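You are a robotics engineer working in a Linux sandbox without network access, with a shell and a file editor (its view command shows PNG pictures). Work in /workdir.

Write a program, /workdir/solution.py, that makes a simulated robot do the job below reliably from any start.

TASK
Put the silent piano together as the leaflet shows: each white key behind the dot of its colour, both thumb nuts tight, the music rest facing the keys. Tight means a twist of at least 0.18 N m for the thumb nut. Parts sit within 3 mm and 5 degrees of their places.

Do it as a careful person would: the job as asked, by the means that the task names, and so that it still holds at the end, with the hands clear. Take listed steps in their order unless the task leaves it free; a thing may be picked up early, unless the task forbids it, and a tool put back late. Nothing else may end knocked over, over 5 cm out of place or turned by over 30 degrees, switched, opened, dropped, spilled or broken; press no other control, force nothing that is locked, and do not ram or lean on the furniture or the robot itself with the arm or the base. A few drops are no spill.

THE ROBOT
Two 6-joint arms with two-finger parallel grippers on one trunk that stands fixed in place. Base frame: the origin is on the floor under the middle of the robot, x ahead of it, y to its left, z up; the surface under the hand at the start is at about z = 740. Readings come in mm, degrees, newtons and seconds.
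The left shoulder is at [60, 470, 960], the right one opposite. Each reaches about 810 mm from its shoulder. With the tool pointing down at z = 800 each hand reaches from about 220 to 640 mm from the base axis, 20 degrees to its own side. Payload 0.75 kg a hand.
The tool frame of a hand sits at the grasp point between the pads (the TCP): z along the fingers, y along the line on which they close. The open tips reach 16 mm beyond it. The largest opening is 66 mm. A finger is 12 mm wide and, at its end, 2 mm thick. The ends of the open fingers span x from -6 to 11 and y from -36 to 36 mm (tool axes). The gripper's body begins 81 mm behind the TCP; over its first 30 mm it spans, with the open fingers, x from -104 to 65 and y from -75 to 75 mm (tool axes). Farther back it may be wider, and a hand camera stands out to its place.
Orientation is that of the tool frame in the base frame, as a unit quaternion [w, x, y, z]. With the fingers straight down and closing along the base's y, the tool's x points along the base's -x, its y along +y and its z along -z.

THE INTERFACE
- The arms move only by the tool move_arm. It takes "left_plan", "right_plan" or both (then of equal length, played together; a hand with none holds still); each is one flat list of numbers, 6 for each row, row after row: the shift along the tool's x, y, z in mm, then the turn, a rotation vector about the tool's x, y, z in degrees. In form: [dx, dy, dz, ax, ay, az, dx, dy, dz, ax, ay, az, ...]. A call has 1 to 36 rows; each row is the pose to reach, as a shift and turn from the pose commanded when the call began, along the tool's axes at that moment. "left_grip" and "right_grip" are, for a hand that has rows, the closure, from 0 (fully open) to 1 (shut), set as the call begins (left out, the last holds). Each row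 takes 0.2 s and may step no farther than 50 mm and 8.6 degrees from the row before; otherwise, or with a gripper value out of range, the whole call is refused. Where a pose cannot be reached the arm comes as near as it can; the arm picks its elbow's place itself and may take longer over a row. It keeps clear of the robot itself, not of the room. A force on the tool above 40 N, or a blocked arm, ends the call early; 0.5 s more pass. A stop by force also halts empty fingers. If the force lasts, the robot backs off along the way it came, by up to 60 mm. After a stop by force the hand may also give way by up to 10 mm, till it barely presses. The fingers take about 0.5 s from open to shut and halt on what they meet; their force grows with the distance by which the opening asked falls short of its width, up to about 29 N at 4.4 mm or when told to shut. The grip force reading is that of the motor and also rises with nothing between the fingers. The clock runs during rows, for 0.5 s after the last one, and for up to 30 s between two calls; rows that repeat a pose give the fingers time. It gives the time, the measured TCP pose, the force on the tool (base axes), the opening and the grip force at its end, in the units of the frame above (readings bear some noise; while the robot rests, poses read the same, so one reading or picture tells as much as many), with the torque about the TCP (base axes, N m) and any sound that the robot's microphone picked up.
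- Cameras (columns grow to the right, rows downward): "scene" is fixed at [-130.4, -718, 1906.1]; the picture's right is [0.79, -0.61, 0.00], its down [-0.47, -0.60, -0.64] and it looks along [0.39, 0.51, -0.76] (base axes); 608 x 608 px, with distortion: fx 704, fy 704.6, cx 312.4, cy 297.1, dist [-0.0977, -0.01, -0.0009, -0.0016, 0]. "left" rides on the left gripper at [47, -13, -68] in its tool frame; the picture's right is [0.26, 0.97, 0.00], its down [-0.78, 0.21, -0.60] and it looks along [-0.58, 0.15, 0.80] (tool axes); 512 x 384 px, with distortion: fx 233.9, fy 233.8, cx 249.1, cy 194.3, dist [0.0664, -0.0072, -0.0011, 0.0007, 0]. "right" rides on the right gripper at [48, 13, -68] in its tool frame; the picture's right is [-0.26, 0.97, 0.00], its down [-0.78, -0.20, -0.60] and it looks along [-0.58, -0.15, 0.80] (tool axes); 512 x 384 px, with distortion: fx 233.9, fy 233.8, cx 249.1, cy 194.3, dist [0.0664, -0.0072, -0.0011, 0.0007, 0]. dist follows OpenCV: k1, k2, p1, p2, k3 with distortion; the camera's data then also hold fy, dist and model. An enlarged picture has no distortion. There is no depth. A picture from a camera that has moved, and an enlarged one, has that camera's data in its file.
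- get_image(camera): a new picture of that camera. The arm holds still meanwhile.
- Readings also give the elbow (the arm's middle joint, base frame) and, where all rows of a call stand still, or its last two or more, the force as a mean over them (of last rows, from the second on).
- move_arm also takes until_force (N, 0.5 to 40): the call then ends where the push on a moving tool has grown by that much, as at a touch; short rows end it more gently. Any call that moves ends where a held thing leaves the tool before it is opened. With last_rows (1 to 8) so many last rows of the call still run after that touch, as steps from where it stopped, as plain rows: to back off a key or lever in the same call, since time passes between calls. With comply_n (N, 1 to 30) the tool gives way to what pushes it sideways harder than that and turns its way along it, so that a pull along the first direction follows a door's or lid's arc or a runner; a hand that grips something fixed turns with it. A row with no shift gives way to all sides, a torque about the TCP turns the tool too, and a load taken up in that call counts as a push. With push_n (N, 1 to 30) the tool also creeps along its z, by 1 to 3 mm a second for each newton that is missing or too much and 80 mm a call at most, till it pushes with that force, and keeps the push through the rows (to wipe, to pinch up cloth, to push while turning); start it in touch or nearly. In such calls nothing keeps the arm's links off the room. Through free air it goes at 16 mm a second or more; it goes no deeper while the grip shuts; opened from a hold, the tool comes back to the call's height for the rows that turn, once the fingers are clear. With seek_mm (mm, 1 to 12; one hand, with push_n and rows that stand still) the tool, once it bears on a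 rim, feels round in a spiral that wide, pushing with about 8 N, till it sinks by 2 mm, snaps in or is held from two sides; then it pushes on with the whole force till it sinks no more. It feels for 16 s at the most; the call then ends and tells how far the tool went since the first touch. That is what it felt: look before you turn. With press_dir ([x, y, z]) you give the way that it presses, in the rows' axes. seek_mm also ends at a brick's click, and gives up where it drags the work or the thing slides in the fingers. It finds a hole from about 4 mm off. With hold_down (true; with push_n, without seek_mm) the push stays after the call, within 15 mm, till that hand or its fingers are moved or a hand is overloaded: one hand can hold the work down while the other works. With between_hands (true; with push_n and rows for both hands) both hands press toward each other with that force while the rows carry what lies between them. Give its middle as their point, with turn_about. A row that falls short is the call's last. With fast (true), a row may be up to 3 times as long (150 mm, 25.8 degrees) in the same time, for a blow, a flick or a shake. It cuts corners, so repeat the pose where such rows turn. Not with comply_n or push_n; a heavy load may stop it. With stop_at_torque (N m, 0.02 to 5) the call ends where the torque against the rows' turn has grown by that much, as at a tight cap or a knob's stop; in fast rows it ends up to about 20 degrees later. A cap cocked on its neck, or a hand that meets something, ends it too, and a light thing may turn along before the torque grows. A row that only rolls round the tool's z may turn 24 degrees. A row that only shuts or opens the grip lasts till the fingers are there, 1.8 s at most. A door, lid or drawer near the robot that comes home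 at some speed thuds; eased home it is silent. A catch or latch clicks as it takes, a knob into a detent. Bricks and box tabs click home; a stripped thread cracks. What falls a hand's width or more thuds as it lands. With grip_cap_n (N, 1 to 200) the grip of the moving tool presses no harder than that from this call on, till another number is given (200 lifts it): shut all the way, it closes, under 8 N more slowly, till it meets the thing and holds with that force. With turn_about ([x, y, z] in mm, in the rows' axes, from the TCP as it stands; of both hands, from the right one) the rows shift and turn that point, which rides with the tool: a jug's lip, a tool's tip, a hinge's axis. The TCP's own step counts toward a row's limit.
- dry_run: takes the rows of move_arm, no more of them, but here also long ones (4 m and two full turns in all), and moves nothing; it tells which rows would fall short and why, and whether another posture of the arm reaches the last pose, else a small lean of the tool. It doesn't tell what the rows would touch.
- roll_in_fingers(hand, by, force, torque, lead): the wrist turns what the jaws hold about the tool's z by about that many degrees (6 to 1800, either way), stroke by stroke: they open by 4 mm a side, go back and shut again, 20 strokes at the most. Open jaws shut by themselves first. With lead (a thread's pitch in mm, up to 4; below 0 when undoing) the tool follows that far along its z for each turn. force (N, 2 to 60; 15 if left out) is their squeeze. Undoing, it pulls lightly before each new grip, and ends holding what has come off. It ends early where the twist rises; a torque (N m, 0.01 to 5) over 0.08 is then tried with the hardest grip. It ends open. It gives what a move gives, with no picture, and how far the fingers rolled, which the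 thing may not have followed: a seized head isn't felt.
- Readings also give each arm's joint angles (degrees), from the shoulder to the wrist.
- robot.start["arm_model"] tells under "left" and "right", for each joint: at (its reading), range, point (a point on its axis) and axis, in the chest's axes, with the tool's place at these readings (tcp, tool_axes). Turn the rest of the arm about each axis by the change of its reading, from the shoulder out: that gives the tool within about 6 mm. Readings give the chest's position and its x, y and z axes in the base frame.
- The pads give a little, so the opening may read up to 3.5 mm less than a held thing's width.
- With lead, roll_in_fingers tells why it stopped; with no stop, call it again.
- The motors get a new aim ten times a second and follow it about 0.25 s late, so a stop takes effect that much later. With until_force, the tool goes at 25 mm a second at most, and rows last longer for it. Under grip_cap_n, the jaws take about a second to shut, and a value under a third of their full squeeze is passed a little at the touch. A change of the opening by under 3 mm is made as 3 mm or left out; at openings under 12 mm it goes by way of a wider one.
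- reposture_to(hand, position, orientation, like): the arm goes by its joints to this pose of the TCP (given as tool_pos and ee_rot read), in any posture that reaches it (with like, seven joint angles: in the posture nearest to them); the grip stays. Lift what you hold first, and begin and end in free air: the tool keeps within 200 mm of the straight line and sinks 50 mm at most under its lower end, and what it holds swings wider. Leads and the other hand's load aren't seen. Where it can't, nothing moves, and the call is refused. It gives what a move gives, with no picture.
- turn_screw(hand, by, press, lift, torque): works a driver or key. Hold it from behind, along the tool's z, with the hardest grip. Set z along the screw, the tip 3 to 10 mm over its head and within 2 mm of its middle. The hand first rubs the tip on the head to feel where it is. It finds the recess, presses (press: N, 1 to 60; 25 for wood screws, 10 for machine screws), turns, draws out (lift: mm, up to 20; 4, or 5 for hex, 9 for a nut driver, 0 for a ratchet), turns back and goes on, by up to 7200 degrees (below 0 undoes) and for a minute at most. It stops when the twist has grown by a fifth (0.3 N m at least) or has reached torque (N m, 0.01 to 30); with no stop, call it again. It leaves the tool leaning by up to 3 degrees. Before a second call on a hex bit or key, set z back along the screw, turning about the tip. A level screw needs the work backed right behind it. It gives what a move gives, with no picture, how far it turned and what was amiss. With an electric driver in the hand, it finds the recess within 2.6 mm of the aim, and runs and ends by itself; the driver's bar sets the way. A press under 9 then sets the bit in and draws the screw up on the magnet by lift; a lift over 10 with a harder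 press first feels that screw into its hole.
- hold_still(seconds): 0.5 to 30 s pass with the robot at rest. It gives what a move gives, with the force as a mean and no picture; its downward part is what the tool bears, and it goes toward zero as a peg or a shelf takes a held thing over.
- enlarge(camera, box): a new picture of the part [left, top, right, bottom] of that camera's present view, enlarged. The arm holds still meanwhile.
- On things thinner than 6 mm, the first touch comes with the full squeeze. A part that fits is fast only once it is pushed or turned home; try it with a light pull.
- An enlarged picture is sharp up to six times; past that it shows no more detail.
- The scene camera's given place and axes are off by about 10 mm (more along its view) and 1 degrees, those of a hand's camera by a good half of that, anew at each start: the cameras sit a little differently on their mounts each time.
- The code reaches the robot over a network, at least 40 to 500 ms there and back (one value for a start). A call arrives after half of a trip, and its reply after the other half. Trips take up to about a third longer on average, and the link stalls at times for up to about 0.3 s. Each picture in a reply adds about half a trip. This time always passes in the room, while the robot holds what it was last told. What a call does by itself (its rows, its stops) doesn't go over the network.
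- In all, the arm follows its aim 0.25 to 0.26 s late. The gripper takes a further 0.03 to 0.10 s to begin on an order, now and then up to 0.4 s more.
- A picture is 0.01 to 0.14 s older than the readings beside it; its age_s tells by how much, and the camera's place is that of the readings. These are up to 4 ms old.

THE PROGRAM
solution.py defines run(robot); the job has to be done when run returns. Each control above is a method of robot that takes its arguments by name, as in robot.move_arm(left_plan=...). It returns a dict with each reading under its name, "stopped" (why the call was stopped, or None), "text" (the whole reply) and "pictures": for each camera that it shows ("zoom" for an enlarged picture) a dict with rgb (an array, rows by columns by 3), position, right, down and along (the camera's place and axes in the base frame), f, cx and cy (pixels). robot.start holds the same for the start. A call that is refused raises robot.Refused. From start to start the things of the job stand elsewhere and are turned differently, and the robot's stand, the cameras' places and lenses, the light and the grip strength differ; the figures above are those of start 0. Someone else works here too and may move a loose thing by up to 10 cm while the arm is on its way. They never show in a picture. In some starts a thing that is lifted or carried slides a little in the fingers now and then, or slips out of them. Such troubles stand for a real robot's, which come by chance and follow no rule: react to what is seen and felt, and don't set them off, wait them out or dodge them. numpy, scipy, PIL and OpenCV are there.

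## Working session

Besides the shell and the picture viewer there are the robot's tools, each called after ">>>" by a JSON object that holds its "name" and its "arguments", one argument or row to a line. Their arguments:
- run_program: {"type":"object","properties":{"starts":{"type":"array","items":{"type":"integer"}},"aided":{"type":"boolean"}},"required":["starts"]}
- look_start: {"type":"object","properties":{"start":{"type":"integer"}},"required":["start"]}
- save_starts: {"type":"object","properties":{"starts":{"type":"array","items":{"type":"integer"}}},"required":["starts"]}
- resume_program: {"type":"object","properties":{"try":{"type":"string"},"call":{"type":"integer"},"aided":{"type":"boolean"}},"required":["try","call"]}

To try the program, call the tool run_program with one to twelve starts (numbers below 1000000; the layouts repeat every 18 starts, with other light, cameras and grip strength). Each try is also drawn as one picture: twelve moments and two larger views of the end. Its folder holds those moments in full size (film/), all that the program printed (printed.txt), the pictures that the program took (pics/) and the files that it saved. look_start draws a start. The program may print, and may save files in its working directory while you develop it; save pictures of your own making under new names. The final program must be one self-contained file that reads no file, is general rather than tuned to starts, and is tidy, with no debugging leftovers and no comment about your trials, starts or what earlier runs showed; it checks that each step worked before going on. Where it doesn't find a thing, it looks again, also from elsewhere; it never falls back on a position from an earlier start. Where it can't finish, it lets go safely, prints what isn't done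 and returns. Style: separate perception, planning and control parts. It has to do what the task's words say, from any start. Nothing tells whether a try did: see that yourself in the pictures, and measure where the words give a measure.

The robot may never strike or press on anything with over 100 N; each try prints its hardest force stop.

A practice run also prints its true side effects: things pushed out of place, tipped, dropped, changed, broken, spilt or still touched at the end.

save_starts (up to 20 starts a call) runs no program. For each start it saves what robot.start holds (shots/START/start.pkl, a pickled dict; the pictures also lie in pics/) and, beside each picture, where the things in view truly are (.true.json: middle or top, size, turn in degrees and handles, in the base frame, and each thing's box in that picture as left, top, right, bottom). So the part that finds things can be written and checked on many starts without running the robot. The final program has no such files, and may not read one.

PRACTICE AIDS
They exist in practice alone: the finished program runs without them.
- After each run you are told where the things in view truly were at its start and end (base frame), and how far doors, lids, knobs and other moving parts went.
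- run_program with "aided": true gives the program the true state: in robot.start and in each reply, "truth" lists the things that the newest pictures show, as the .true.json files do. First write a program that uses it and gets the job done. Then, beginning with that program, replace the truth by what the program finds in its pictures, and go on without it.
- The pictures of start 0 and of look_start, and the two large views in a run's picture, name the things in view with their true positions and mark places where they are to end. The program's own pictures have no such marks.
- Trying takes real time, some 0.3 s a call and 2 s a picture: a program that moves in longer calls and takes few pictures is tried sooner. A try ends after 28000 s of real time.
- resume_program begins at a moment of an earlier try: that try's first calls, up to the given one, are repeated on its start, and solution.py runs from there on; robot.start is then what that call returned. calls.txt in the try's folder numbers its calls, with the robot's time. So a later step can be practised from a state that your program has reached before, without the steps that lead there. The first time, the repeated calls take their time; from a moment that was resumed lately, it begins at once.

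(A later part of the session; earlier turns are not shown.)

View /workdir/tmp/v.png

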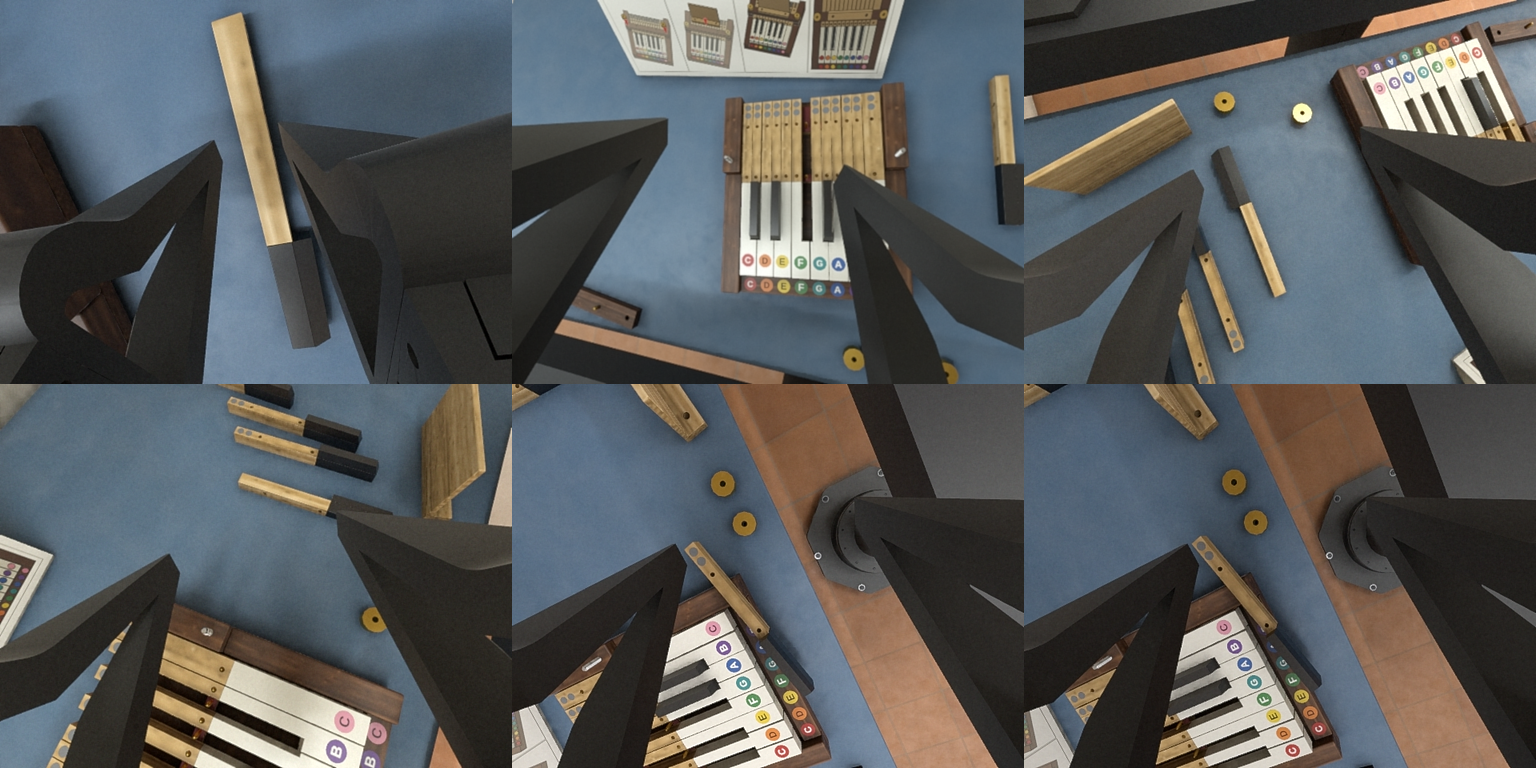

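```bash
cd /workdir && ls && wc -l src/*.py dev/*.py && cat build.sh && free -m
```

```text
__pycache__
build.sh
cache
dev
pics
runs
shots
solution.py
src
start0
tmp
   200 src/a_geometry.py
   265 src/b_parts.py
   331 src/c_fit.py
   354 src/d_scene.py
   141 src/e_plan.py
   166 src/f_moves.py
   154 src/g_arm.py
   118 src/h_job.py
   346 src/i_job.py
    59 dev/base.py
    29 dev/base2.py
   161 dev/c_fit0.py
    36 dev/coarse0.py
    25 dev/dims.py
    13 dev/e1.py
    42 dev/e2.py
    18 dev/e3.py
    24 dev/e4.py
    32 dev/e5.py
    21 dev/e6.py
     9 dev/e7.py
    55 dev/e8.py
    16 dev/e9.py
    56 dev/geo.py
    19 dev/kin0.py
    53 dev/lib.py
     4 dev/mkcache.py
    78 dev/model0.py
    15 dev/mont.py
    13 dev/plot.py
     8 dev/show.py
    87 dev/trace.py
    26 dev/vis0.py
  2974 total
#!/bin/sh
# ./build.sh [experiment]  -> solution.py
cd /workdir; cat src/*.py > solution.py
if [ -n "$1" ]; then cat dev/trace.py dev/$1.py >> solution.py; fi
python3 -m py_compile solution.py
               total        used        free      shared  buff/cache   available
Mem:            3984         345        3668          13         190        3639
Swap:              0           0           0
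```

```bash
cd /workdir && cat src/a_geometry.py src/b_parts.py
```

```text
from collections import Counter, namedtuple
from contextlib import suppress
from functools import lru_cache
from itertools import product

import cv2
import numpy as np
from scipy.spatial.transform import Rotation

HANDS = ("left", "right")
UP = np.array([0.0, 0.0, 1.0])


class Trouble(Exception):
    """A step didn't go as planned; the job looks again and retries."""


class Stopped(Trouble):
    """A move ended early: at a touch, at a torque, or because the load left the hand."""


# ======================================================================
# Geometry.  Lengths are in mm; poses are 4 x 4 matrices.
# ======================================================================

def pose(position=(0, 0, 0), rotation=None):
    """One pose, or a stack of them for a stack of positions."""
    T = np.tile(np.eye(4), np.shape(position)[:-1] + (1, 1))
    T[..., :3, 3] = position
    if rotation is not None:
        T[..., :3, :3] = rotation
    return T


def turn(axis, degrees):
    """The pose that turns about the x, y or z axis."""
    c, s = np.cos(np.radians(degrees)), np.sin(np.radians(degrees))
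    i, j = {"x": (1, 2), "y": (2, 0), "z": (0, 1)}[axis]
    T = np.eye(4)
    T[i, i], T[i, j], T[j, i], T[j, j] = c, -s, s, c
    return T


def shift(x=0.0, y=0.0, z=0.0):
    return pose((x, y, z))


def raised(T, height):
    return shift(z=height) @ T


def inverse(T):
    return pose(-T[:3, :3].T @ T[:3, 3], T[:3, :3].T)


def apply(T, points):
    return np.asarray(points, float) @ T[:3, :3].T + T[:3, 3]


def from_vector(v):
    """The pose of a shift (mm) and a rotation vector (degrees)."""
    return pose(v[..., :3], Rotation.from_rotvec(np.radians(v[..., 3:])).as_matrix())


def to_vector(T):
    return np.r_[T[:3, 3], np.degrees(Rotation.from_matrix(T[:3, :3]).as_rotvec())]


def between(A, B, fraction):
    """The pose that far along the straight way from A to B."""
    return A @ from_vector(to_vector(inverse(A) @ B) * fraction)


def gap(A, B):
    """Distance (mm) and angle (degrees) between two poses."""
    v = to_vector(inverse(A) @ B)
    return np.linalg.norm(v[:3]), np.linalg.norm(v[3:])


def yaw_of(T):
    return np.degrees(np.arctan2(T[1, 0], T[0, 0]))


def lean_of(T):
    return np.degrees(np.arccos(np.clip(T[2, 2], -1, 1)))


def wrap(degrees):
    return (degrees + 180.0) % 360.0 - 180.0


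def unit(v):
    return v / np.maximum(np.linalg.norm(v, axis=-1, keepdims=True), 1e-9)


def orthonormal(R):
    u, _, vt = np.linalg.svd(R)
    return u @ vt


def adjoint(T):
    """Takes a small shift and turn given in T's axes to the axes that T is given in."""
    A = np.zeros((6, 6))
    A[:3, :3] = A[3:, 3:] = T[:3, :3]
    A[:3, 3:] = np.cross(T[:3, 3], T[:3, :3], axisb=0, axisc=0) * np.radians(1)
    return A


def spread_of(*deviations):
    """The covariance of a pose with these deviations in x, y, z (mm) and about them (degrees)."""
    return np.diag(np.square(np.ravel(deviations)).astype(float))


def grid(*axes):
    return np.stack(np.meshgrid(*axes, indexing="ij"), axis=-1).reshape(-1, len(axes))


def pointing(position, yaw=0.0, tilt=0.0, roll=0.0):
    """A tool pose with the fingers down, the camera toward `yaw` and the tips tilted that way."""
    return pose(position) @ turn("z", yaw) @ turn("x", roll) @ turn("y", -tilt) @ turn("x", 180)


class Chain:
    """Kinematics of one arm with its elbow up.

    `errors` holds what the readings don't tell: six joint offsets, the camera's
    misplacement on its mount and the shoulder's misplacement on the trunk.
    """

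    LOW = np.array([-120.0, -100.0, 14.0, -150.0, 14.0, -172.0])
    HIGH = np.array([120.0, 68.0, 160.0, 150.0, 122.0, 172.0])
    AXES = (2, 1, 1, 2, 1, 2)
    CRANK, UPPER, FORE, HAND = 59.55, 300.0, 300.0, 199.7

    def __init__(self, shoulder, mount=None):
        self.shoulder = np.asarray(shoulder, float)
        self.mount = mount
        self.errors = np.zeros(18)

    def base(self):
        return pose(self.shoulder) @ from_vector(self.errors[12:])

    def frames(self, q):
        """The frames of the six joints and of the tool."""
        links = (shift(), shift(), shift(self.CRANK, 0, self.UPPER), shift(0, 0, self.FORE), shift(), shift())
        frames, T = [], self.base()
        for link, axis, angle in zip(links, self.AXES, q + self.errors[:6]):
            T = T @ link @ turn("xyz"[axis], angle)
            frames.append(T)
        return frames + [T @ shift(0, 0, self.HAND)]

    def tool(self, q):
        return self.frames(q)[-1]

    def camera_in_tool(self):
        return self.mount @ from_vector(self.errors[6:12])

    def camera(self, q):
        return self.tool(q) @ self.camera_in_tool()

    def jacobian(self, q, at):
        """How a frame `at` that rides on the hand moves, in its own axes, with each joint."""
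        return np.stack([adjoint(inverse(at) @ frame)[:, 3 + axis]
                         for frame, axis in zip(self.frames(q), self.AXES)], axis=1)

    def sensitivity(self, q):
        """How the camera moves, in its own axes, with each of the errors."""
        camera = self.camera(q)
        return np.hstack([self.jacobian(q, camera), np.eye(6), adjoint(inverse(camera) @ self.base())])

    def joints(self, T):
        """Joint angles for one tool pose or a stack of them; NaN where the arm is too short."""
        T = inverse(self.base()) @ T
        x, y, z = np.moveaxis(T[..., :3, 3] - self.HAND * T[..., :3, 2], -1, 0)
        upper, crank = np.hypot(self.CRANK, self.UPPER), np.arctan2(self.CRANK, self.UPPER)
        span = np.sqrt(x * x + y * y + z * z)
        with np.errstate(invalid="ignore"):
            bend = np.arccos((span ** 2 - upper ** 2 - self.FORE ** 2) / (2 * upper * self.FORE))
            lift = np.arctan2(np.hypot(x, y), z) \
                - np.arccos((span ** 2 + upper ** 2 - self.FORE ** 2) / (2 * upper * span))
        waist, pitch = np.arctan2(y, x), lift + bend
        c, s, cp, sp = np.cos(waist), np.sin(waist), np.cos(pitch), np.sin(pitch)
        forearm = np.stack([np.stack([c * cp, s * cp, -sp], -1), np.stack([-s, c, 0 * c], -1),
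                            np.stack([c * sp, s * sp, cp], -1)], -2)
        R = forearm @ T[..., :3, :3]
        angles = [waist, lift - crank, bend + crank, np.arctan2(R[..., 1, 2], R[..., 0, 2]),
                  np.arccos(np.clip(R[..., 2, 2], -1, 1)), np.arctan2(R[..., 2, 1], -R[..., 2, 0])]
        return np.degrees(np.stack(angles, -1)) - self.errors[:6]

    def slack(self, q):
        """Degrees to the nearest joint limit; negative beyond it."""
        return np.nan_to_num(np.minimum(q - self.LOW, self.HIGH - q).min(-1), nan=-99.0)

    def gravity(self, q):
        """The torque (N m) that the arm's weight puts on each joint."""
        frames = self.frames(q)
        masses = ((1, (30, 0, 200), 0.8), (2, (0, 0, 130), 0.55), (4, (0, 0, 30), 0.3), (5, (-10, 0, 100), 0.6))
        return np.array([sum(np.cross(apply(frames[link], middle) - frame[:3, 3], -9.8e-3 * mass * UP) @ frame[:3, axis]
                             for link, middle, mass in masses if link >= joint)
                         for joint, (frame, axis) in enumerate(zip(frames, self.AXES))])


# ======================================================================
# The parts: their shapes, colours and places on the bed
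# ======================================================================

TABLE, IVORY, WOOD, EBONY, WALNUT, FELT, BRASS, STEEL, LEAD, HOLE, BORE, UNKNOWN, DOT = range(13)
DOT_NAMES = ("red", "orange", "yellow", "green", "teal", "blue", "purple", "pink")
COLOURS = np.array([
    (100, 122, 141), (214, 215, 213), (186, 163, 115), (56, 56, 54), (108, 85, 67), (152, 73, 75),
    (175, 145, 60), (185, 186, 186), (132, 133, 132), (30, 22, 15), (105, 82, 48), (100, 100, 100),
    (170, 82, 80), (212, 148, 90), (218, 203, 100), (90, 145, 92), (76, 148, 150), (72, 104, 164),
    (122, 94, 156), (212, 158, 176)], np.float32)

TABLE_Z = 740.0
PIN_X = np.r_[-30.8 - 13.99 * np.arange(4, -1, -1), -23.5 + 94 / 7 * (np.arange(7) + 0.5), 82.25]
WHITE_PINS, BLACK_PINS = (0, 2, 4, 5, 7, 9, 11, 12), (1, 3, 6, 8, 10)
PIN_Y, PIN_PITCH, PIN_TOP, KEY_SEAT, KEY_HEIGHT = 20.0, 74.0, 41.5, 23.5, 15.0
STUD_X, STUD_Y, STUD_TOP, RAIL_SEAT, RAIL_HEIGHT = 109.0, 43.0, 65.0, 43.0, 14.0
PEG_X, PEG_TOP = 55.0, 23.6
NUT_SIZE, NUT_HEIGHT = 25.5, 14.0
DOT_Y = -114.0
STEPS = ("white", "black", "rail", "nut", "rest")


def level(T):
    """The nearest pose that stands flat on the table."""
    return shift(*T[:2, 3], TABLE_Z) @ turn("z", yaw_of(T))


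class Solid:
    """A box or an upright cylinder of one material."""

    def __init__(self, frame, half, material, round=False, edges=True, bevel=0.0):
        self.frame, self.from_part = frame, inverse(frame)
        self.half, self.material = np.asarray(half, float), material
        self.round, self.edges, self.bevel = round, edges, bevel

    def moved(self, T):
        return Solid(T @ self.frame, self.half, self.material, self.round, self.edges, self.bevel)

    def corners(self):
        return apply(self.frame, grid((-1, 1), (-1, 1), (-1, 1)) * self.half)

    def outline(self):
        """Points on the edges, in units of the half sizes, and the edges' directions there."""
        if not self.edges:
            return np.zeros((0, 3)), np.zeros((0, 3))
        if self.round:
            a = np.linspace(0, 2 * np.pi, max(20, int(self.half[0] * 4)), endpoint=False)
            return np.c_[np.cos(a), np.sin(a), np.ones_like(a)], np.c_[-np.sin(a), np.cos(a), 0 * a]
        points, tangents = [], []
        for axis in range(3):
            steps = np.linspace(-1, 1, int(self.half[axis] / 0.7) + 1)[1:-1]
            points.append(np.roll(grid((-1, 1), (-1, 1), steps), axis + 1, axis=1))
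            tangents.append(np.tile(np.eye(3)[axis], (len(points[-1]), 1)))
        return np.concatenate(points), np.concatenate(tangents)


def box(x, y, z, material, edges=True, bevel=0.0):
    low, high = np.array([x, y, z], float).T
    return Solid(pose((low + high) / 2), np.abs(high - low) / 2, material, False, edges, bevel)


def post(x, y, z, diameter, material, edges=True):
    return Solid(shift(x, y, sum(z) / 2), (diameter / 2, diameter / 2, (z[1] - z[0]) / 2), material, True, edges)


def disc(x, y, z, diameter, material):
    return post(x, y, (z - 0.5, z + 0.05), diameter, material)


class Shape:
    """A rigid body made of solids, with the points of its edges."""

    def __init__(self, solids):
        self.solids = solids
        points, tangents, outward, sizes, bevels = [], [], [], [], []
        for solid in solids:
            at, along = solid.outline()
            points.append(apply(solid.frame, at * solid.half))
            tangents.append(along @ solid.frame[:3, :3].T)
            outward.append((at * (1 - np.abs(along))) @ solid.frame[:3, :3].T)
            sizes.append(np.full(len(at), 2 * solid.half[0] if solid.round else 99.0))
            bevels.append(np.full(len(at), solid.bevel))
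        self.points, self.tangents, self.outward, self.sizes, self.bevels = map(
            np.concatenate, (points, tangents, outward, sizes, bevels))
        corners = np.concatenate([solid.corners() for solid in solids])
        self.low, self.high = corners.min(0), corners.max(0)
        self.middle, self.extent = (self.high + self.low) / 2, (self.high - self.low) / 2

    def contains(self, points, margin):
        return np.any([(np.abs(apply(solid.from_part, points)) < solid.half + margin).all(-1) for solid in self.solids], axis=0)


def bed_shape():
    """The key bed: x runs to the player's right, y from the dots to the back."""
    inner = (-95.5, 95.5)
    solids = [box((-122, 122), (-140, 140), (0, 10.5), WALNUT, bevel=1.5),
              box(inner, (-140, -117), (0, 22), WALNUT, bevel=1.5),
              box(inner, (-102, -84), (10.5, 14.3), FELT)]
    for y in ((15, 25), (88, 126)):
        solids += [box(inner, y, (10.5, KEY_SEAT - 1.5), WALNUT, False), box(inner, y, (KEY_SEAT - 1.5, KEY_SEAT), FELT)]
    for side in (-1, 1):
        cheek = (side * 95.5, side * 122)
        solids += [box(cheek, (-140, 27), (0, 31.4), WALNUT, bevel=1.5),
                   box(cheek, (27, 140), (0, RAIL_SEAT), WALNUT, bevel=1.5),
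                   post(side * STUD_X, STUD_Y, (RAIL_SEAT, STUD_TOP), 6, UNKNOWN, False)]
    solids += [disc((i - 3.5) * 23.5, -128.3, 22, 17, DOT + i) for i in range(8)]
    solids += [post(x, y, (KEY_SEAT, PIN_TOP), 4, UNKNOWN, False) for x in PIN_X for y in (PIN_Y, PIN_Y + PIN_PITCH)]
    return Shape(solids)


def head_offset(note):
    return (note - 3.5) * 23.5 - PIN_X[WHITE_PINS[note]]


def stem_width(note):
    return 13.4 if note < 3 else 12.7 if note < 7 else 22.5


def key_tail(width):
    """The wooden half of a key, whose origin is under its front hole."""
    return [box((-width / 2, width / 2), (-8, 111), (0, KEY_HEIGHT), WOOD, bevel=0.4),
            disc(0, 0, KEY_HEIGHT, 4.6, BORE), disc(0, PIN_PITCH, KEY_HEIGHT, 4.6, BORE),
            disc(0, 91, KEY_HEIGHT, 9.1, LEAD), disc(0, 103, KEY_HEIGHT, 9.1, LEAD)]


def white_key_shape(note):
    width, head = stem_width(note), head_offset(note)
    return Shape(key_tail(width) + [
        box((-width / 2, width / 2), (-87, -8), (0, KEY_HEIGHT), IVORY, bevel=0.4),
        box((head - 11.25, head + 11.25), (-134, -87), (0, KEY_HEIGHT), IVORY, bevel=0.4),
        disc(head, DOT_Y, KEY_HEIGHT, 16.9, DOT + note)])


def black_key_shape():
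    return Shape(key_tail(12.4) + [box((-6.2, 6.2), (-85, -8), (0, KEY_HEIGHT), EBONY),
                                   box((-5.1, 5.1), (-80, -8), (KEY_HEIGHT, 26), EBONY)])


def rail_shape():
    solids = [box((-122, 122), (-14, 14), (0, RAIL_HEIGHT), WALNUT, bevel=1.0)]
    for side in (-1, 1):
        solids += [disc(side * STUD_X, 0, RAIL_HEIGHT, 7.7, HOLE),
                   post(side * PEG_X, 0, (RAIL_HEIGHT, PEG_TOP), 6, HOLE, False), disc(side * PEG_X, 0, PEG_TOP, 3.5, BRASS)]
    return Shape(solids)


def nut_shape():
    return Shape([post(0, 0, (0, NUT_HEIGHT), NUT_SIZE, BRASS), disc(0, 0, NUT_HEIGHT, 6.2, HOLE)])


def rest_shape():
    """The music rest, whose origin is midway between its holes; its ledge faces -y."""
    return Shape([box((-72, 72), (-12, 16), (0, 10), WOOD, bevel=0.8),
                  box((-70, 70), (10.5, 15.5), (10, 85.5), WOOD, bevel=0.8)]
                 + [disc(side * PEG_X, 0, 10, 7, BORE) for side in (-1, 1)])


class Seat:
    """A place on the bed for a part whose `holes` go `depth` mm down over pins; `turns` fit equally well."""

    def __init__(self, kind, position, holes, depth, turns=(0,), note=None):
        self.kind, self.note, self.pose, self.depth = kind, note, pose(position), depth
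        self.holes, self.turns = np.array(holes, float), np.stack([turn("z", yaw) for yaw in turns])

    def poses(self, bed):
        return bed @ self.pose @ self.turns

    def nearest(self, bed, T):
        return max(self.poses(bed), key=lambda goal: goal[:3, 0] @ T[:3, 0])

    def offsets(self, bed, T):
        """How far each hole of a part at T lies from its place."""
        return apply(inverse(self.nearest(bed, T)) @ T, self.holes) - self.holes


def seats_on_bed():
    key_holes, key_depth = [(0, 0, 0), (0, PIN_PITCH, 0)], PIN_TOP - KEY_SEAT
    rail_top = RAIL_SEAT + RAIL_HEIGHT
    return [*(Seat("white", (PIN_X[pin], PIN_Y, KEY_SEAT), key_holes, key_depth, note=note)
              for note, pin in enumerate(WHITE_PINS)),
            *(Seat("black", (PIN_X[pin], PIN_Y, KEY_SEAT), key_holes, key_depth) for pin in BLACK_PINS),
            Seat("rail", (0, STUD_Y, RAIL_SEAT), [(-STUD_X, 0, 0), (STUD_X, 0, 0)], STUD_TOP - RAIL_SEAT, (0, 180)),
            *(Seat("nut", (x, STUD_Y, rail_top), [(0, 0, 0)], STUD_TOP - rail_top, range(0, 360, 15))
              for x in (-STUD_X, STUD_X)),
            Seat("rest", (0, STUD_Y, rail_top), [(-PEG_X, 0, 0), (PEG_X, 0, 0)], PEG_TOP - RAIL_HEIGHT)]


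def finger_corners(opening):
    """For each finger, in the tool's axes, the corners of a hull around it."""
    levels = (((-1.5, 8.5), (0, 2), 16), ((-20, 20), (3.5, 18), -25), ((-27, 24), (5, 23), -42), ((-27, 22), (5, 23), -56))
    section = [(x, y, z) for xs, ys, z in levels for x in xs for y in ys]
    return [(np.array(section, float) + (0, opening / 2, 0)) * (1, side, 1) for side in (-1, 1)]


def carriage_corners(opening):
    """The corners of the slides that carry the fingers."""
    return [grid((-45, -5), side * (opening / 2 + np.array([12, 70])), (-58, -44)) for side in (-1, 1)]


@lru_cache
def hand_points(opening):
    """Points on the hand in the tool's axes: those on the fingers' ends, and all the others."""
    ends, others = [], []
    for corners in finger_corners(opening):
        levels = corners.reshape(-1, 4, 3)
        for fraction in np.r_[0:0.6:0.075, 0.75, 1.0]:
            a, b, c, d = levels[0] + fraction * (levels[1] - levels[0])
            ring = np.concatenate([np.linspace(a, c, 5), np.linspace(b, d, 5)])
            (ends if fraction < 0.6 else others).append(ring)
        others.append(levels[2])
    others += [grid((-25, 0, 22), np.linspace(-78, 78, 12), [-66]),
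               grid((45, 65), (-26, 0, 26), [-62]),
               grid((-45, -60, -75, -90, -105), np.linspace(-33, 33, 5), [-88]),
               grid([-120], (-33, 0, 33), [-112])]
    return np.concatenate(ends), np.concatenate(others)


PAD = shift(3.6, 0, 15.5)


class Grasp:
    """A way to hold a part: `hold` is the tool's pose in the part's axes. Only an `exact` one serves to seat it."""

    def __init__(self, tips, yaw, tilt, width, cost, pad=PAD, exact=True):
        self.hold = pointing(tips, yaw, tilt) @ inverse(pad)
        self.hold[2, 3] += tips[2] - apply(self.hold @ PAD, [(-4.7, 0, 0), (4.7, 0, 0)])[:, 2].min()
        self.tilt, self.width, self.cost, self.exact = tilt, width, cost, exact
        self.opening, self.release = max(width + 13, 24.0), max(width + 7, 16.0)


def key_grasps(width, height, stations):
    return [Grasp((0, y, height), yaw, tilt, width, abs(y - 38) / 80 + abs(tilt - 20) / 50 + 0.4 * (yaw < 0))
            for y in stations for yaw in (90, -90) for tilt in (-25, -12, 0, 12, 22, 30, 38)]


def white_key_grasps(note):
    head = [Grasp((head_offset(note), -100, 8.5), yaw, tilt, 22.5, 2.5) for yaw in (90, -90) for tilt in (-25, 0, 22, 35)]
    return key_grasps(stem_width(note), 8.5, (-68, -52, -36, -20, 22, 38, 54, 92)) + head


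@lru_cache
def black_key_grasps():
    return key_grasps(12.4, 9.5, (-72, -56, -40, -24, 22, 38, 54, 92))


def rail_grasps():
    by_peg = [Grasp((x, 0, RAIL_HEIGHT + 1.5), yaw, tilt, 6.0, 4.0, exact=False)
              for x in (-PEG_X, PEG_X) for yaw in (90, -90) for tilt in (-12, 0, 12)]
    return by_peg + [Grasp((x, 0, 3.0), yaw, tilt, 28.0, (x / 50) ** 2 + abs(tilt - 15) / 50)
                     for x in range(-80, 81, 20) for yaw in (0, 180) for tilt in (-25, -12, 0, 12, 22, 30, 38)]


def rest_grasps():
    return [Grasp((x, 13, 66), yaw, tilt, 5.0, abs(x) / 100 + abs(tilt - 15) / 50)
            for x in (-55, -28, 0, 28, 55) for yaw in (0, 180) for tilt in (-30, -15, 0, 15, 30, 42, 52)]


@lru_cache
def nut_grasps():
    """An upright hand has the nut on its roll axis; a leaning one has it across the middle of the pads."""
    return [Grasp((0, 0, 3.5), yaw, -tilt, NUT_SIZE, tilt / 6, PAD @ shift(z=-2) if tilt else shift(z=15.5))
            for yaw in range(0, 360, 30) for tilt in (0, 8, 14, 20, 26, 32, 37)]
```

```bash
cd /workdir && cat src/c_fit.py
```

```text
# ======================================================================
# Perception: pictures, and finding a shape in one
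# ======================================================================

def tone(rgb):
    """Colour as two log ratios and a log brightness, each scaled by how much it tells."""
    logs = np.log(np.maximum(rgb, 0) + np.float32(10))
    r, g, b = logs[..., 0], logs[..., 1], logs[..., 2]
    return np.stack([(r - b) * 0.8, (2 * g - r - b) * 0.7, (r + g + b) * 0.2], axis=-1)


def table_colour(rgb):
    """The colour of the lit table top in a raw picture, or None if little of it shows."""
    pixels = cv2.blur(np.asarray(rgb, np.float32), (5, 5))[::4, ::4].reshape(-1, 3)
    tones = tone(pixels)
    pixels = pixels[(tones[:, 0] < -0.1) & (np.abs(tones[:, 1]) < 0.15) & (tones[:, 2] > 2.5)]
    if len(pixels) < 600:
        return None
    return np.median(pixels[pixels.sum(1) >= np.percentile(pixels.sum(1), 40)], axis=0)


class Picture:
    """An undistorted picture from a hand's camera; `pose` takes camera axes to the base frame."""

    LOOKS = {TABLE: [COLOURS[TABLE] * k for k in (0.55, 0.8, 1.1)],
             IVORY: [COLOURS[IVORY] * k for k in (0.8, 1.05)],
             WOOD: [COLOURS[WOOD] * k for k in (0.6, 0.8, 1.05)],
             EBONY: [COLOURS[EBONY] * k for k in (0.45, 0.8, 1.3, 2.0)],
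             WALNUT: [COLOURS[WALNUT] * k for k in (0.6, 0.85, 1.1)] + [(122, 108, 98)],
             FELT: [COLOURS[FELT] * k for k in (0.75, 1.05)],
             BRASS: [(95, 78, 32), (135, 112, 48), (185, 155, 70), (225, 205, 125), (235, 225, 170)]}

    def __init__(self, data, hand, q, opening, gain):
        self.hand, self.q, self.opening = hand, q, opening
        self.rgb = np.asarray(data["rgb"], np.float32) * np.float32(gain)
        self.smooth = cv2.GaussianBlur(self.rgb, (0, 0), 0.8)
        self.f = float(data["f"])
        self.centre = np.array([data["cx"], data["cy"]], float)
        self.height, self.width = self.rgb.shape[:2]
        self.pose = self.blind = self._odds = None

    def place(self, chain, margin):
        """Take the camera's pose from the arm's kinematics and blank out the fingers."""
        self.pose = chain.camera(self.q)
        mask = np.zeros((self.height, self.width), np.uint8)
        for corners in finger_corners(self.opening) + carriage_corners(self.opening):
            pixels = self.project(apply(inverse(chain.camera_in_tool()), corners))
            cv2.fillConvexPoly(mask, cv2.convexHull(np.clip(pixels, -9000, 9000).astype(np.int32)), 1)
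        self.blind = cv2.dilate(mask, np.ones((2 * margin + 1,) * 2, np.uint8)) > 0
        self._odds = None

    def odds(self):
        """For each material a map of how much a pixel looks like it: +1 to -1, and 0 where hidden."""
        if self._odds is None:
            tones = tone(self.smooth)
            a, b, c = np.moveaxis(tones, 2, 0).copy()
            squares = [np.min([(a - x) ** 2 + (b - y) ** 2 + (c - z) ** 2 for x, y, z in tone(np.float32(looks))], axis=0)
                       for looks in self.LOOKS.values()]
            self._odds = np.clip(1.9 - 10 * np.sqrt(squares), -1, 1) * ~self.blind
            self._odds[:, [0, -1]] = self._odds[:, :, [0, -1]] = 0
        return self._odds

    def project(self, points):
        """Pixels of points given in the camera's axes."""
        return points[..., :2] / np.maximum(points[..., 2:], 1e-3) * self.f + self.centre

    def pixels_of(self, points):
        return self.project(apply(inverse(self.pose), points))

    def rays(self, pixels):
        """Directions in the base frame, scaled to unit depth."""
        flat = (pixels - self.centre) / self.f
        return np.concatenate([flat, np.ones_like(flat[..., :1])], axis=-1) @ self.pose[:3, :3].T

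    def cells(self, pixels):
        """Row and column of the nearest pixel in the picture."""
        return (np.clip(pixels[..., 1] + 0.5, 0, self.height - 1).astype(np.intp),
                np.clip(pixels[..., 0] + 0.5, 0, self.width - 1).astype(np.intp))

    def shows(self, pixels, border=2):
        v, u = self.cells(pixels)
        return (u >= border) & (v >= border) & (u < self.width - border) & (v < self.height - border) & ~self.blind[v, u]

    def sample(self, pixels):
        pixels = pixels.astype(np.float32)
        return cv2.remap(self.smooth, pixels[..., 0], pixels[..., 1], cv2.INTER_LINEAR, borderMode=cv2.BORDER_REPLICATE)


def cast(bodies, origin, directions):
    """First hit of rays on (shape, pose) bodies: depth, material, upward part of the normal, body."""
    count = len(directions)
    depth, material = np.full(count, np.inf), np.full(count, TABLE)
    upward, owner = np.ones(count), np.full(count, -1)
    for index, (shape, T) in enumerate(bodies):
        o, d = apply(inverse(T), origin), directions @ T[:3, :3]
        near, far = slabs(o - shape.middle, d.T, shape.extent)
        rays = np.nonzero((near.max(0) < far.min(0)) & (far.min(0) > 0) & (near.max(0) < depth))[0]
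        d = d[rays].T
        for solid in shape.solids if len(rays) else ():
            so, sd = apply(solid.from_part, o), solid.from_part[:3, :3] @ d
            near, far = slabs(so, sd, solid.half)
            if solid.round:
                a, b = np.maximum((sd[:2] ** 2).sum(0), 1e-18), so[:2] @ sd[:2]
                root = np.sqrt(np.maximum(b * b - a * (so[:2] @ so[:2] - solid.half[0] ** 2), 0))
                near[:2], far[:2] = (-b - root) / a, (-b + root) / a
            enter = near.max(0)
            hit = np.nonzero((enter < far.min(0)) & (enter > 0) & (enter < depth[rays]))[0]
            if len(hit):
                face, which = near[:, hit].argmax(0), rays[hit]
                depth[which], material[which], owner[which] = enter[hit], solid.material, index
                upward[which] = (T[2, :3] @ solid.frame[:3, :3])[face] * -np.sign(sd[face, hit])
    return depth, material, upward, owner


def slabs(origin, directions, half):
    """Where rays enter and leave the three slabs of a box."""
    inverted = 1 / np.where(np.abs(directions) < 1e-9, 1e-9, directions)
    a, b = (-half - origin)[:, None] * inverted, (half - origin)[:, None] * inverted
    return np.minimum(a, b), np.maximum(a, b)


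class Template:
    """Spots on top of a shape and on the table around it, each with the material it should show."""

    COUNT = 240

    def __init__(self, shape):
        step = np.clip(shape.extent[:2].min() / 50, 1.0, 2.5)
        xs, ys = (np.arange(shape.low[i] - 12, shape.high[i] + 12, step) for i in (0, 1))
        plan, sky = grid(xs, ys), 1e4
        depth, material, _, _ = cast([(shape, np.eye(4))], sky * UP, np.c_[plan / sky, -np.ones(len(plan))])
        height = np.where(material == TABLE, 0.6 * min(shape.high[2], 15.0), sky - depth)
        labels, rng = material.reshape(len(xs), len(ys)), np.random.default_rng(0)
        pools = {}
        for kind in range(BRASS + 1):
            inside = cv2.distanceTransform((labels == kind).astype(np.uint8), cv2.DIST_L2, 3).ravel() * step
            pool = np.nonzero((inside > 6) & (inside < 10) if kind == TABLE else inside > 3)[0]
            if len(pool):
                pools[kind] = pool
        self.materials = np.resize(list(pools), self.COUNT).astype(np.int32)
        wall = (height > 80) & (material == WOOD)
        if wall.any():
            pools[WOOD] = np.r_[pools[WOOD], np.repeat(np.nonzero(wall)[0], 8)]
        chosen = np.array([rng.choice(pools[kind]) for kind in self.materials])
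        levels = height[chosen] * np.where(wall[chosen], rng.uniform(0.1, 0.95, self.COUNT), 1.0)
        self.points = np.c_[plan[chosen], levels].astype(np.float32)
        self.around_origin = [kind for kind, pool in pools.items() if np.linalg.norm(plan[pool], axis=1).min() < 22]
        self.step = np.clip(shape.extent[:2].min() / 4, 3.0, 8.0)
        self.yaws = np.arange(0.0, 360.0, 3.0 if shape.extent.max() > 30 else 360.0)

    def score(self, picture, poses, count=COUNT):
        """How well the first `count` spots agree with the picture, for each pose."""
        lens = np.c_[[picture.f, 0, 0], [0, picture.f, 0], np.r_[picture.centre + 0.5, 1]] @ inverse(picture.pose)[:3]
        spots = np.c_[self.points[:count], np.ones(count, np.float32)].T
        u, v, depth = np.tensordot(lens, poses, (1, -2)).astype(np.float32) @ spots
        scale = 1 / np.maximum(depth, 1)
        rows = np.clip(v * scale, 0, picture.height - 1).astype(np.int32) + picture.height * self.materials[:count]
        return picture.odds().take(rows * picture.width + np.clip(u * scale, 0, picture.width - 1).astype(np.int32)).mean(-1)

    def support(self, picture, T):
        """For each of the shape's own materials, the share of its spots in view and how well they agree."""
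        pixels = picture.pixels_of(apply(T, self.points))
        shown, odds = picture.shows(pixels), picture.odds()[(self.materials, *picture.cells(pixels))]
        groups = [self.materials == kind for kind in set(self.materials) - {TABLE}]
        return (np.array([shown[group].mean() for group in groups]),
                min((odds[shown & group].mean() for group in groups if (shown & group).sum() > 9), default=0.0))

    def polish(self, picture, T, spread, rounds=7):
        """Climb to the best pose within `spread` by sampling ever closer around the best samples."""
        rng, mean, scatter = np.random.default_rng(0), np.zeros(6), 1.5 * spread
        stiffness = np.linalg.inv(spread + 1e-6 * np.eye(6))
        for _ in range(rounds):
            moves = rng.multivariate_normal(mean, scatter, 300, check_valid="ignore")
            scores = self.score(picture, T @ from_vector(moves)) - 0.002 * ((moves @ stiffness) * moves).sum(1)
            best = moves[np.argsort(-scores)[:30]]
            mean, scatter = best.mean(0), np.cov(best.T) + 0.1 * scatter
        return T @ from_vector(mean)

    def candidates(self, picture, level, wanted, limit):
        """The best distinct poses, lying at height `level`, at places for which `wanted` holds."""
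        xs, ys = np.arange(170, 860, self.step), np.arange(-760, 760, self.step)
        places = grid(xs, ys, [level])
        odds = picture.odds()[(slice(None), *picture.cells(picture.pixels_of(places + 14 * UP)))]
        likely, near = np.ones(len(places), bool), np.ones((int(40 / self.step) | 1,) * 2, np.uint8)
        for kind in self.around_origin:
            likely &= cv2.dilate((odds[kind] > 0.3).reshape(len(xs), len(ys)).astype(np.uint8), near).ravel() > 0
        places, turns = places[likely][wanted(places[likely])], np.stack([turn("z", yaw) for yaw in self.yaws])
        kept = [np.zeros((0, 4, 4))]
        for start in range(0, len(places), 100):
            poses = (turns + pose(places[start:start + 100])[:, None] - np.eye(4)).reshape(-1, 4, 4)
            kept.append(poses[self.score(picture, poses, 15) > 0.1])
        poses = np.concatenate(kept)
        poses = poses[np.argsort(-self.score(picture, poses, 48))[:1500]]
        scores, found = self.score(picture, poses), []
        while len(found) < limit and len(poses) and scores.max() > 0.18:
            best = poses[scores.argmax()]
            found.append(best)
            apart = np.linalg.norm(poses[:, :3, 3] - best[:3, 3], axis=1) > 20
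            scores[~apart & (poses[:, :3, 0] @ best[:3, 0] > 0)] = -1
        return found


class Edges:
    """The points of one body's edges that a picture should show, with the colours on both sides."""

    def __init__(self, picture, shape, T, others):
        to_camera = inverse(picture.pose) @ T
        points = apply(to_camera, shape.points)
        pixels = picture.project(points)
        along = picture.project(points + 0.05 * shape.tangents @ to_camera[:3, :3].T) - pixels
        normals = unit(along[:, ::-1] * [1, -1])
        scale = picture.f / np.maximum(points[:, 2], 1.0)
        keep = (np.arange(len(points)) % 2 == 0) | (scale > 1.8)
        keep &= (points[:, 2] > 20) & picture.shows(pixels + 3 * normals) & picture.shows(pixels - 3 * normals)
        ids = np.nonzero(keep & (np.linalg.norm(along, axis=1) > 0.02 * scale) & (shape.sizes * scale > 5))[0]
        probes = pixels[ids, None] + np.array([-2.5, -0.4, 0.4, 2.5])[:, None] * normals[ids, None]
        hits = cast([(shape, T)] + others, picture.pose[:3, 3], picture.rays(probes).reshape(-1, 3))
        depth, material, upward, owner = (values.reshape(-1, 4) for values in hits)
        ahead, slack = points[ids, 2, None] - depth[:, 1:3], 0.5 + 3.0 / scale[ids, None]
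        seen = (ahead < slack).all(1) & ((np.abs(ahead) < slack) & (owner[:, 1:3] == 0)).any(1)
        colours = COLOURS[material] * (0.5 + 0.5 * np.clip(upward, 0, 1))[..., None]
        for shiny in (EBONY, BRASS):
            tops = (material == shiny) & (upward > 0.8) & (owner == 0)
            if tops[:, ::3].sum() > 8:
                colours[tops] = np.median(picture.smooth[picture.cells(probes[:, ::3][tops[:, ::3]])], axis=0)
        steps = np.linalg.norm(np.diff(tone(colours), axis=1), axis=2)
        plain = np.maximum(steps[:, 0], steps[:, 2]) < 0.45 * steps[:, 1]
        across = unit(np.cross(shape.tangents[ids], shape.points[ids] - inverse(to_camera)[:3, 3]))
        jut = (shape.outward[ids] * across).sum(1)
        good = seen & plain & (steps[:, 1] > 0.2) & (material != UNKNOWN).all(1) & (material[:, 1:3] != EBONY).any(1)
        crease, sharp = material[:, 1] == material[:, 2], shape.bevels[ids] < 0.7
        good &= np.where(crease, sharp & (scale[ids] < 1.5), sharp | (np.abs(jut) >= 1))
        inset = across * (np.sign(jut) * np.maximum(np.abs(jut) - 1, 0) * shape.bevels[ids])[:, None]
        self.picture, self.ids = picture, ids[good]
        self.points, self.normals = shape.points[self.ids] - inset[good], normals[self.ids]
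        self.colours, self.across = colours[good][:, 1:3], across[good]
        self.found = self.targets = None

    def weights(self):
        """How much each channel of tone counts: hue tells little in the dark, and brightness little in shadows."""
        hue = np.clip((self.colours.mean(2).min(1) - 15) / 50, 0.1, 1.0)
        hue_step = hue * np.linalg.norm(np.diff(tone(self.colours), axis=1)[:, 0, :2], axis=1)
        return np.c_[hue, hue, np.maximum(1 / (1 + (hue_step / 0.4) ** 2), 0.4)]

    def search(self, T, reach):
        """Find each point's edge within `reach` pixels of where the pose puts it."""
        picture, side = self.picture, 4
        pixels = picture.pixels_of(apply(T, self.points))
        steps = np.arange(-round(2 * reach) - side, round(2 * reach) + side + 1) * 0.5
        probes = pixels[:, None] + steps[:, None] * self.normals[:, None]
        profile = picture.sample(probes)
        weights = self.weights()[:, None]
        tones, wanted = tone(profile) * weights, tone(self.colours) * weights
        before, after, step = tones[:, :-2 * side], tones[:, 2 * side:], wanted[:, 1] - wanted[:, 0]
        amount = ((after - before) * step[:, None]).sum(2) / (step ** 2).sum(1)[:, None]
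        likeness = (unit(after - before) * unit(step)[:, None]).sum(2)
        oddness = np.minimum(np.linalg.norm(before - wanted[:, :1], axis=2), 1.0) \
            + np.minimum(np.linalg.norm(after - wanted[:, 1:], axis=2), 1.0)
        slope = ((profile[:, side + 1:-side + 1] - profile[:, side - 1:-side - 1])
                 * unit(profile[:, 2 * side:] - profile[:, :-2 * side])).sum(2)
        peak = np.zeros_like(slope, bool)
        peak[:, 1:-1] = (slope[:, 1:-1] >= slope[:, :-2]) & (slope[:, 1:-1] > slope[:, 2:]) & (slope[:, 1:-1] > 1.5)
        shown = picture.shows(probes, 1)
        usable = peak & (amount > 0.3) & (likeness > 0.6) & shown[:, :-2 * side] & shown[:, 2 * side:]
        score = np.minimum(amount, 1.0) - 0.7 * oddness - 0.4 * np.abs(steps[side:-side]) / reach
        best = np.clip(np.where(usable, score, -9).argmax(1), 1, slope.shape[1] - 2)
        rows = np.arange(len(best))
        a, b, c = slope[rows, best - 1], slope[rows, best], slope[rows, best + 1]
        offset = steps[best + side] + 0.25 * (a - c) / np.minimum(a - 2 * b + c, -1e-6)
        self.found = usable[rows, best]
        self.targets = (pixels + offset[:, None] * self.normals)[self.found]

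    def misses(self, T):
        """How far (pixels) each found edge lies from where the pose puts it, and how that changes with it."""
        to_camera = inverse(self.picture.pose) @ T
        points, normals = self.points[self.found], self.normals[self.found]
        seen = apply(to_camera, points)
        misses = ((self.picture.project(seen) - self.targets) * normals).sum(1)
        slopes = np.c_[normals, -(normals * seen[:, :2]).sum(1) / seen[:, 2]] * self.picture.f / seen[:, 2:]
        slopes = slopes @ to_camera[:3, :3]
        return misses, np.c_[slopes, np.cross(points, slopes) * np.radians(1)]


class Fit:
    """A shape moved from a guess onto its edges in a picture, as far as `spread` lets it."""

    def __init__(self, picture, shape, guess, spread, others, start=None, reaches=(5.0, 3.0, 1.5)):
        self.pose, self.spread = guess if start is None else start, spread
        self.share, self.count, self.pinned = 0.0, 0, False
        stiffness = np.linalg.inv(spread)
        for reach in reaches:
            self.edges = Edges(picture, shape, self.pose, others)
            if len(self.edges.ids) < 10:
                return
            self.edges.search(self.pose, reach * max(1.0, picture.f / 400))
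            for width in np.geomspace(reach / 2, max(reach / 5, 0.5), 5) * max(1.0, picture.f / 400):
                misses, slopes = self.edges.misses(self.pose)
                weights = 0.5 / (1 + (misses / width) ** 2) ** 1.5
                self.information, self.gradient = slopes.T @ (slopes * weights[:, None]), slopes.T @ (weights * misses)
                self.spread = np.linalg.inv(self.information + stiffness)
                step = -self.spread @ (self.gradient + stiffness @ to_vector(inverse(guess) @ self.pose))
                self.pose = self.pose @ from_vector(step)
                self.gradient = self.gradient + self.information @ step
        on_edge = np.zeros(len(self.edges.ids), bool)
        on_edge[self.edges.found] = np.abs(misses) < max(1.0, picture.f / 400)
        groups = [on_edge[np.abs(self.edges.across[:, axis]) > 0.5] for axis in (0, 1)]
        self.count, self.pinned = int(on_edge.sum()), min(group.sum() for group in groups) >= 5
        self.share = min([on_edge.mean()] + [group.mean() + 0.15 for group in groups if len(group) >= 8])

    def merit(self):
        return self.count * self.share

    def doubt(self):
        """The standard deviation (mm) of the place, sideways."""
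        return np.sqrt(np.linalg.eigvalsh(self.spread[:2, :2])[-1])


def dot_colour(picture, T):
    """Which dot a white key at about this pose carries; None if its head doesn't show."""
    pixels = picture.pixels_of(apply(T, grid(np.arange(-10.0, 11), DOT_Y + np.arange(-8.0, 9), [KEY_HEIGHT])))
    if not picture.shows(pixels).all():
        return None
    tones = tone(picture.smooth[picture.cells(pixels)])
    hues = tones[:, :2] - np.median(tones[tones[:, 2] >= np.percentile(tones[:, 2], 85), :2], axis=0)
    hues = hues[(np.linalg.norm(hues, axis=1) > 0.09) & (np.linalg.norm(tones - tone(COLOURS[TABLE]), axis=1) > 0.1)]
    if len(hues) < 60:
        return None
    votes = np.bincount((unit(hues) @ unit(tone(COLOURS[DOT:])[:, :2]).T).argmax(1), minlength=8)
    return int(votes.argmax()) if votes.max() > 0.5 * len(hues) else None
```

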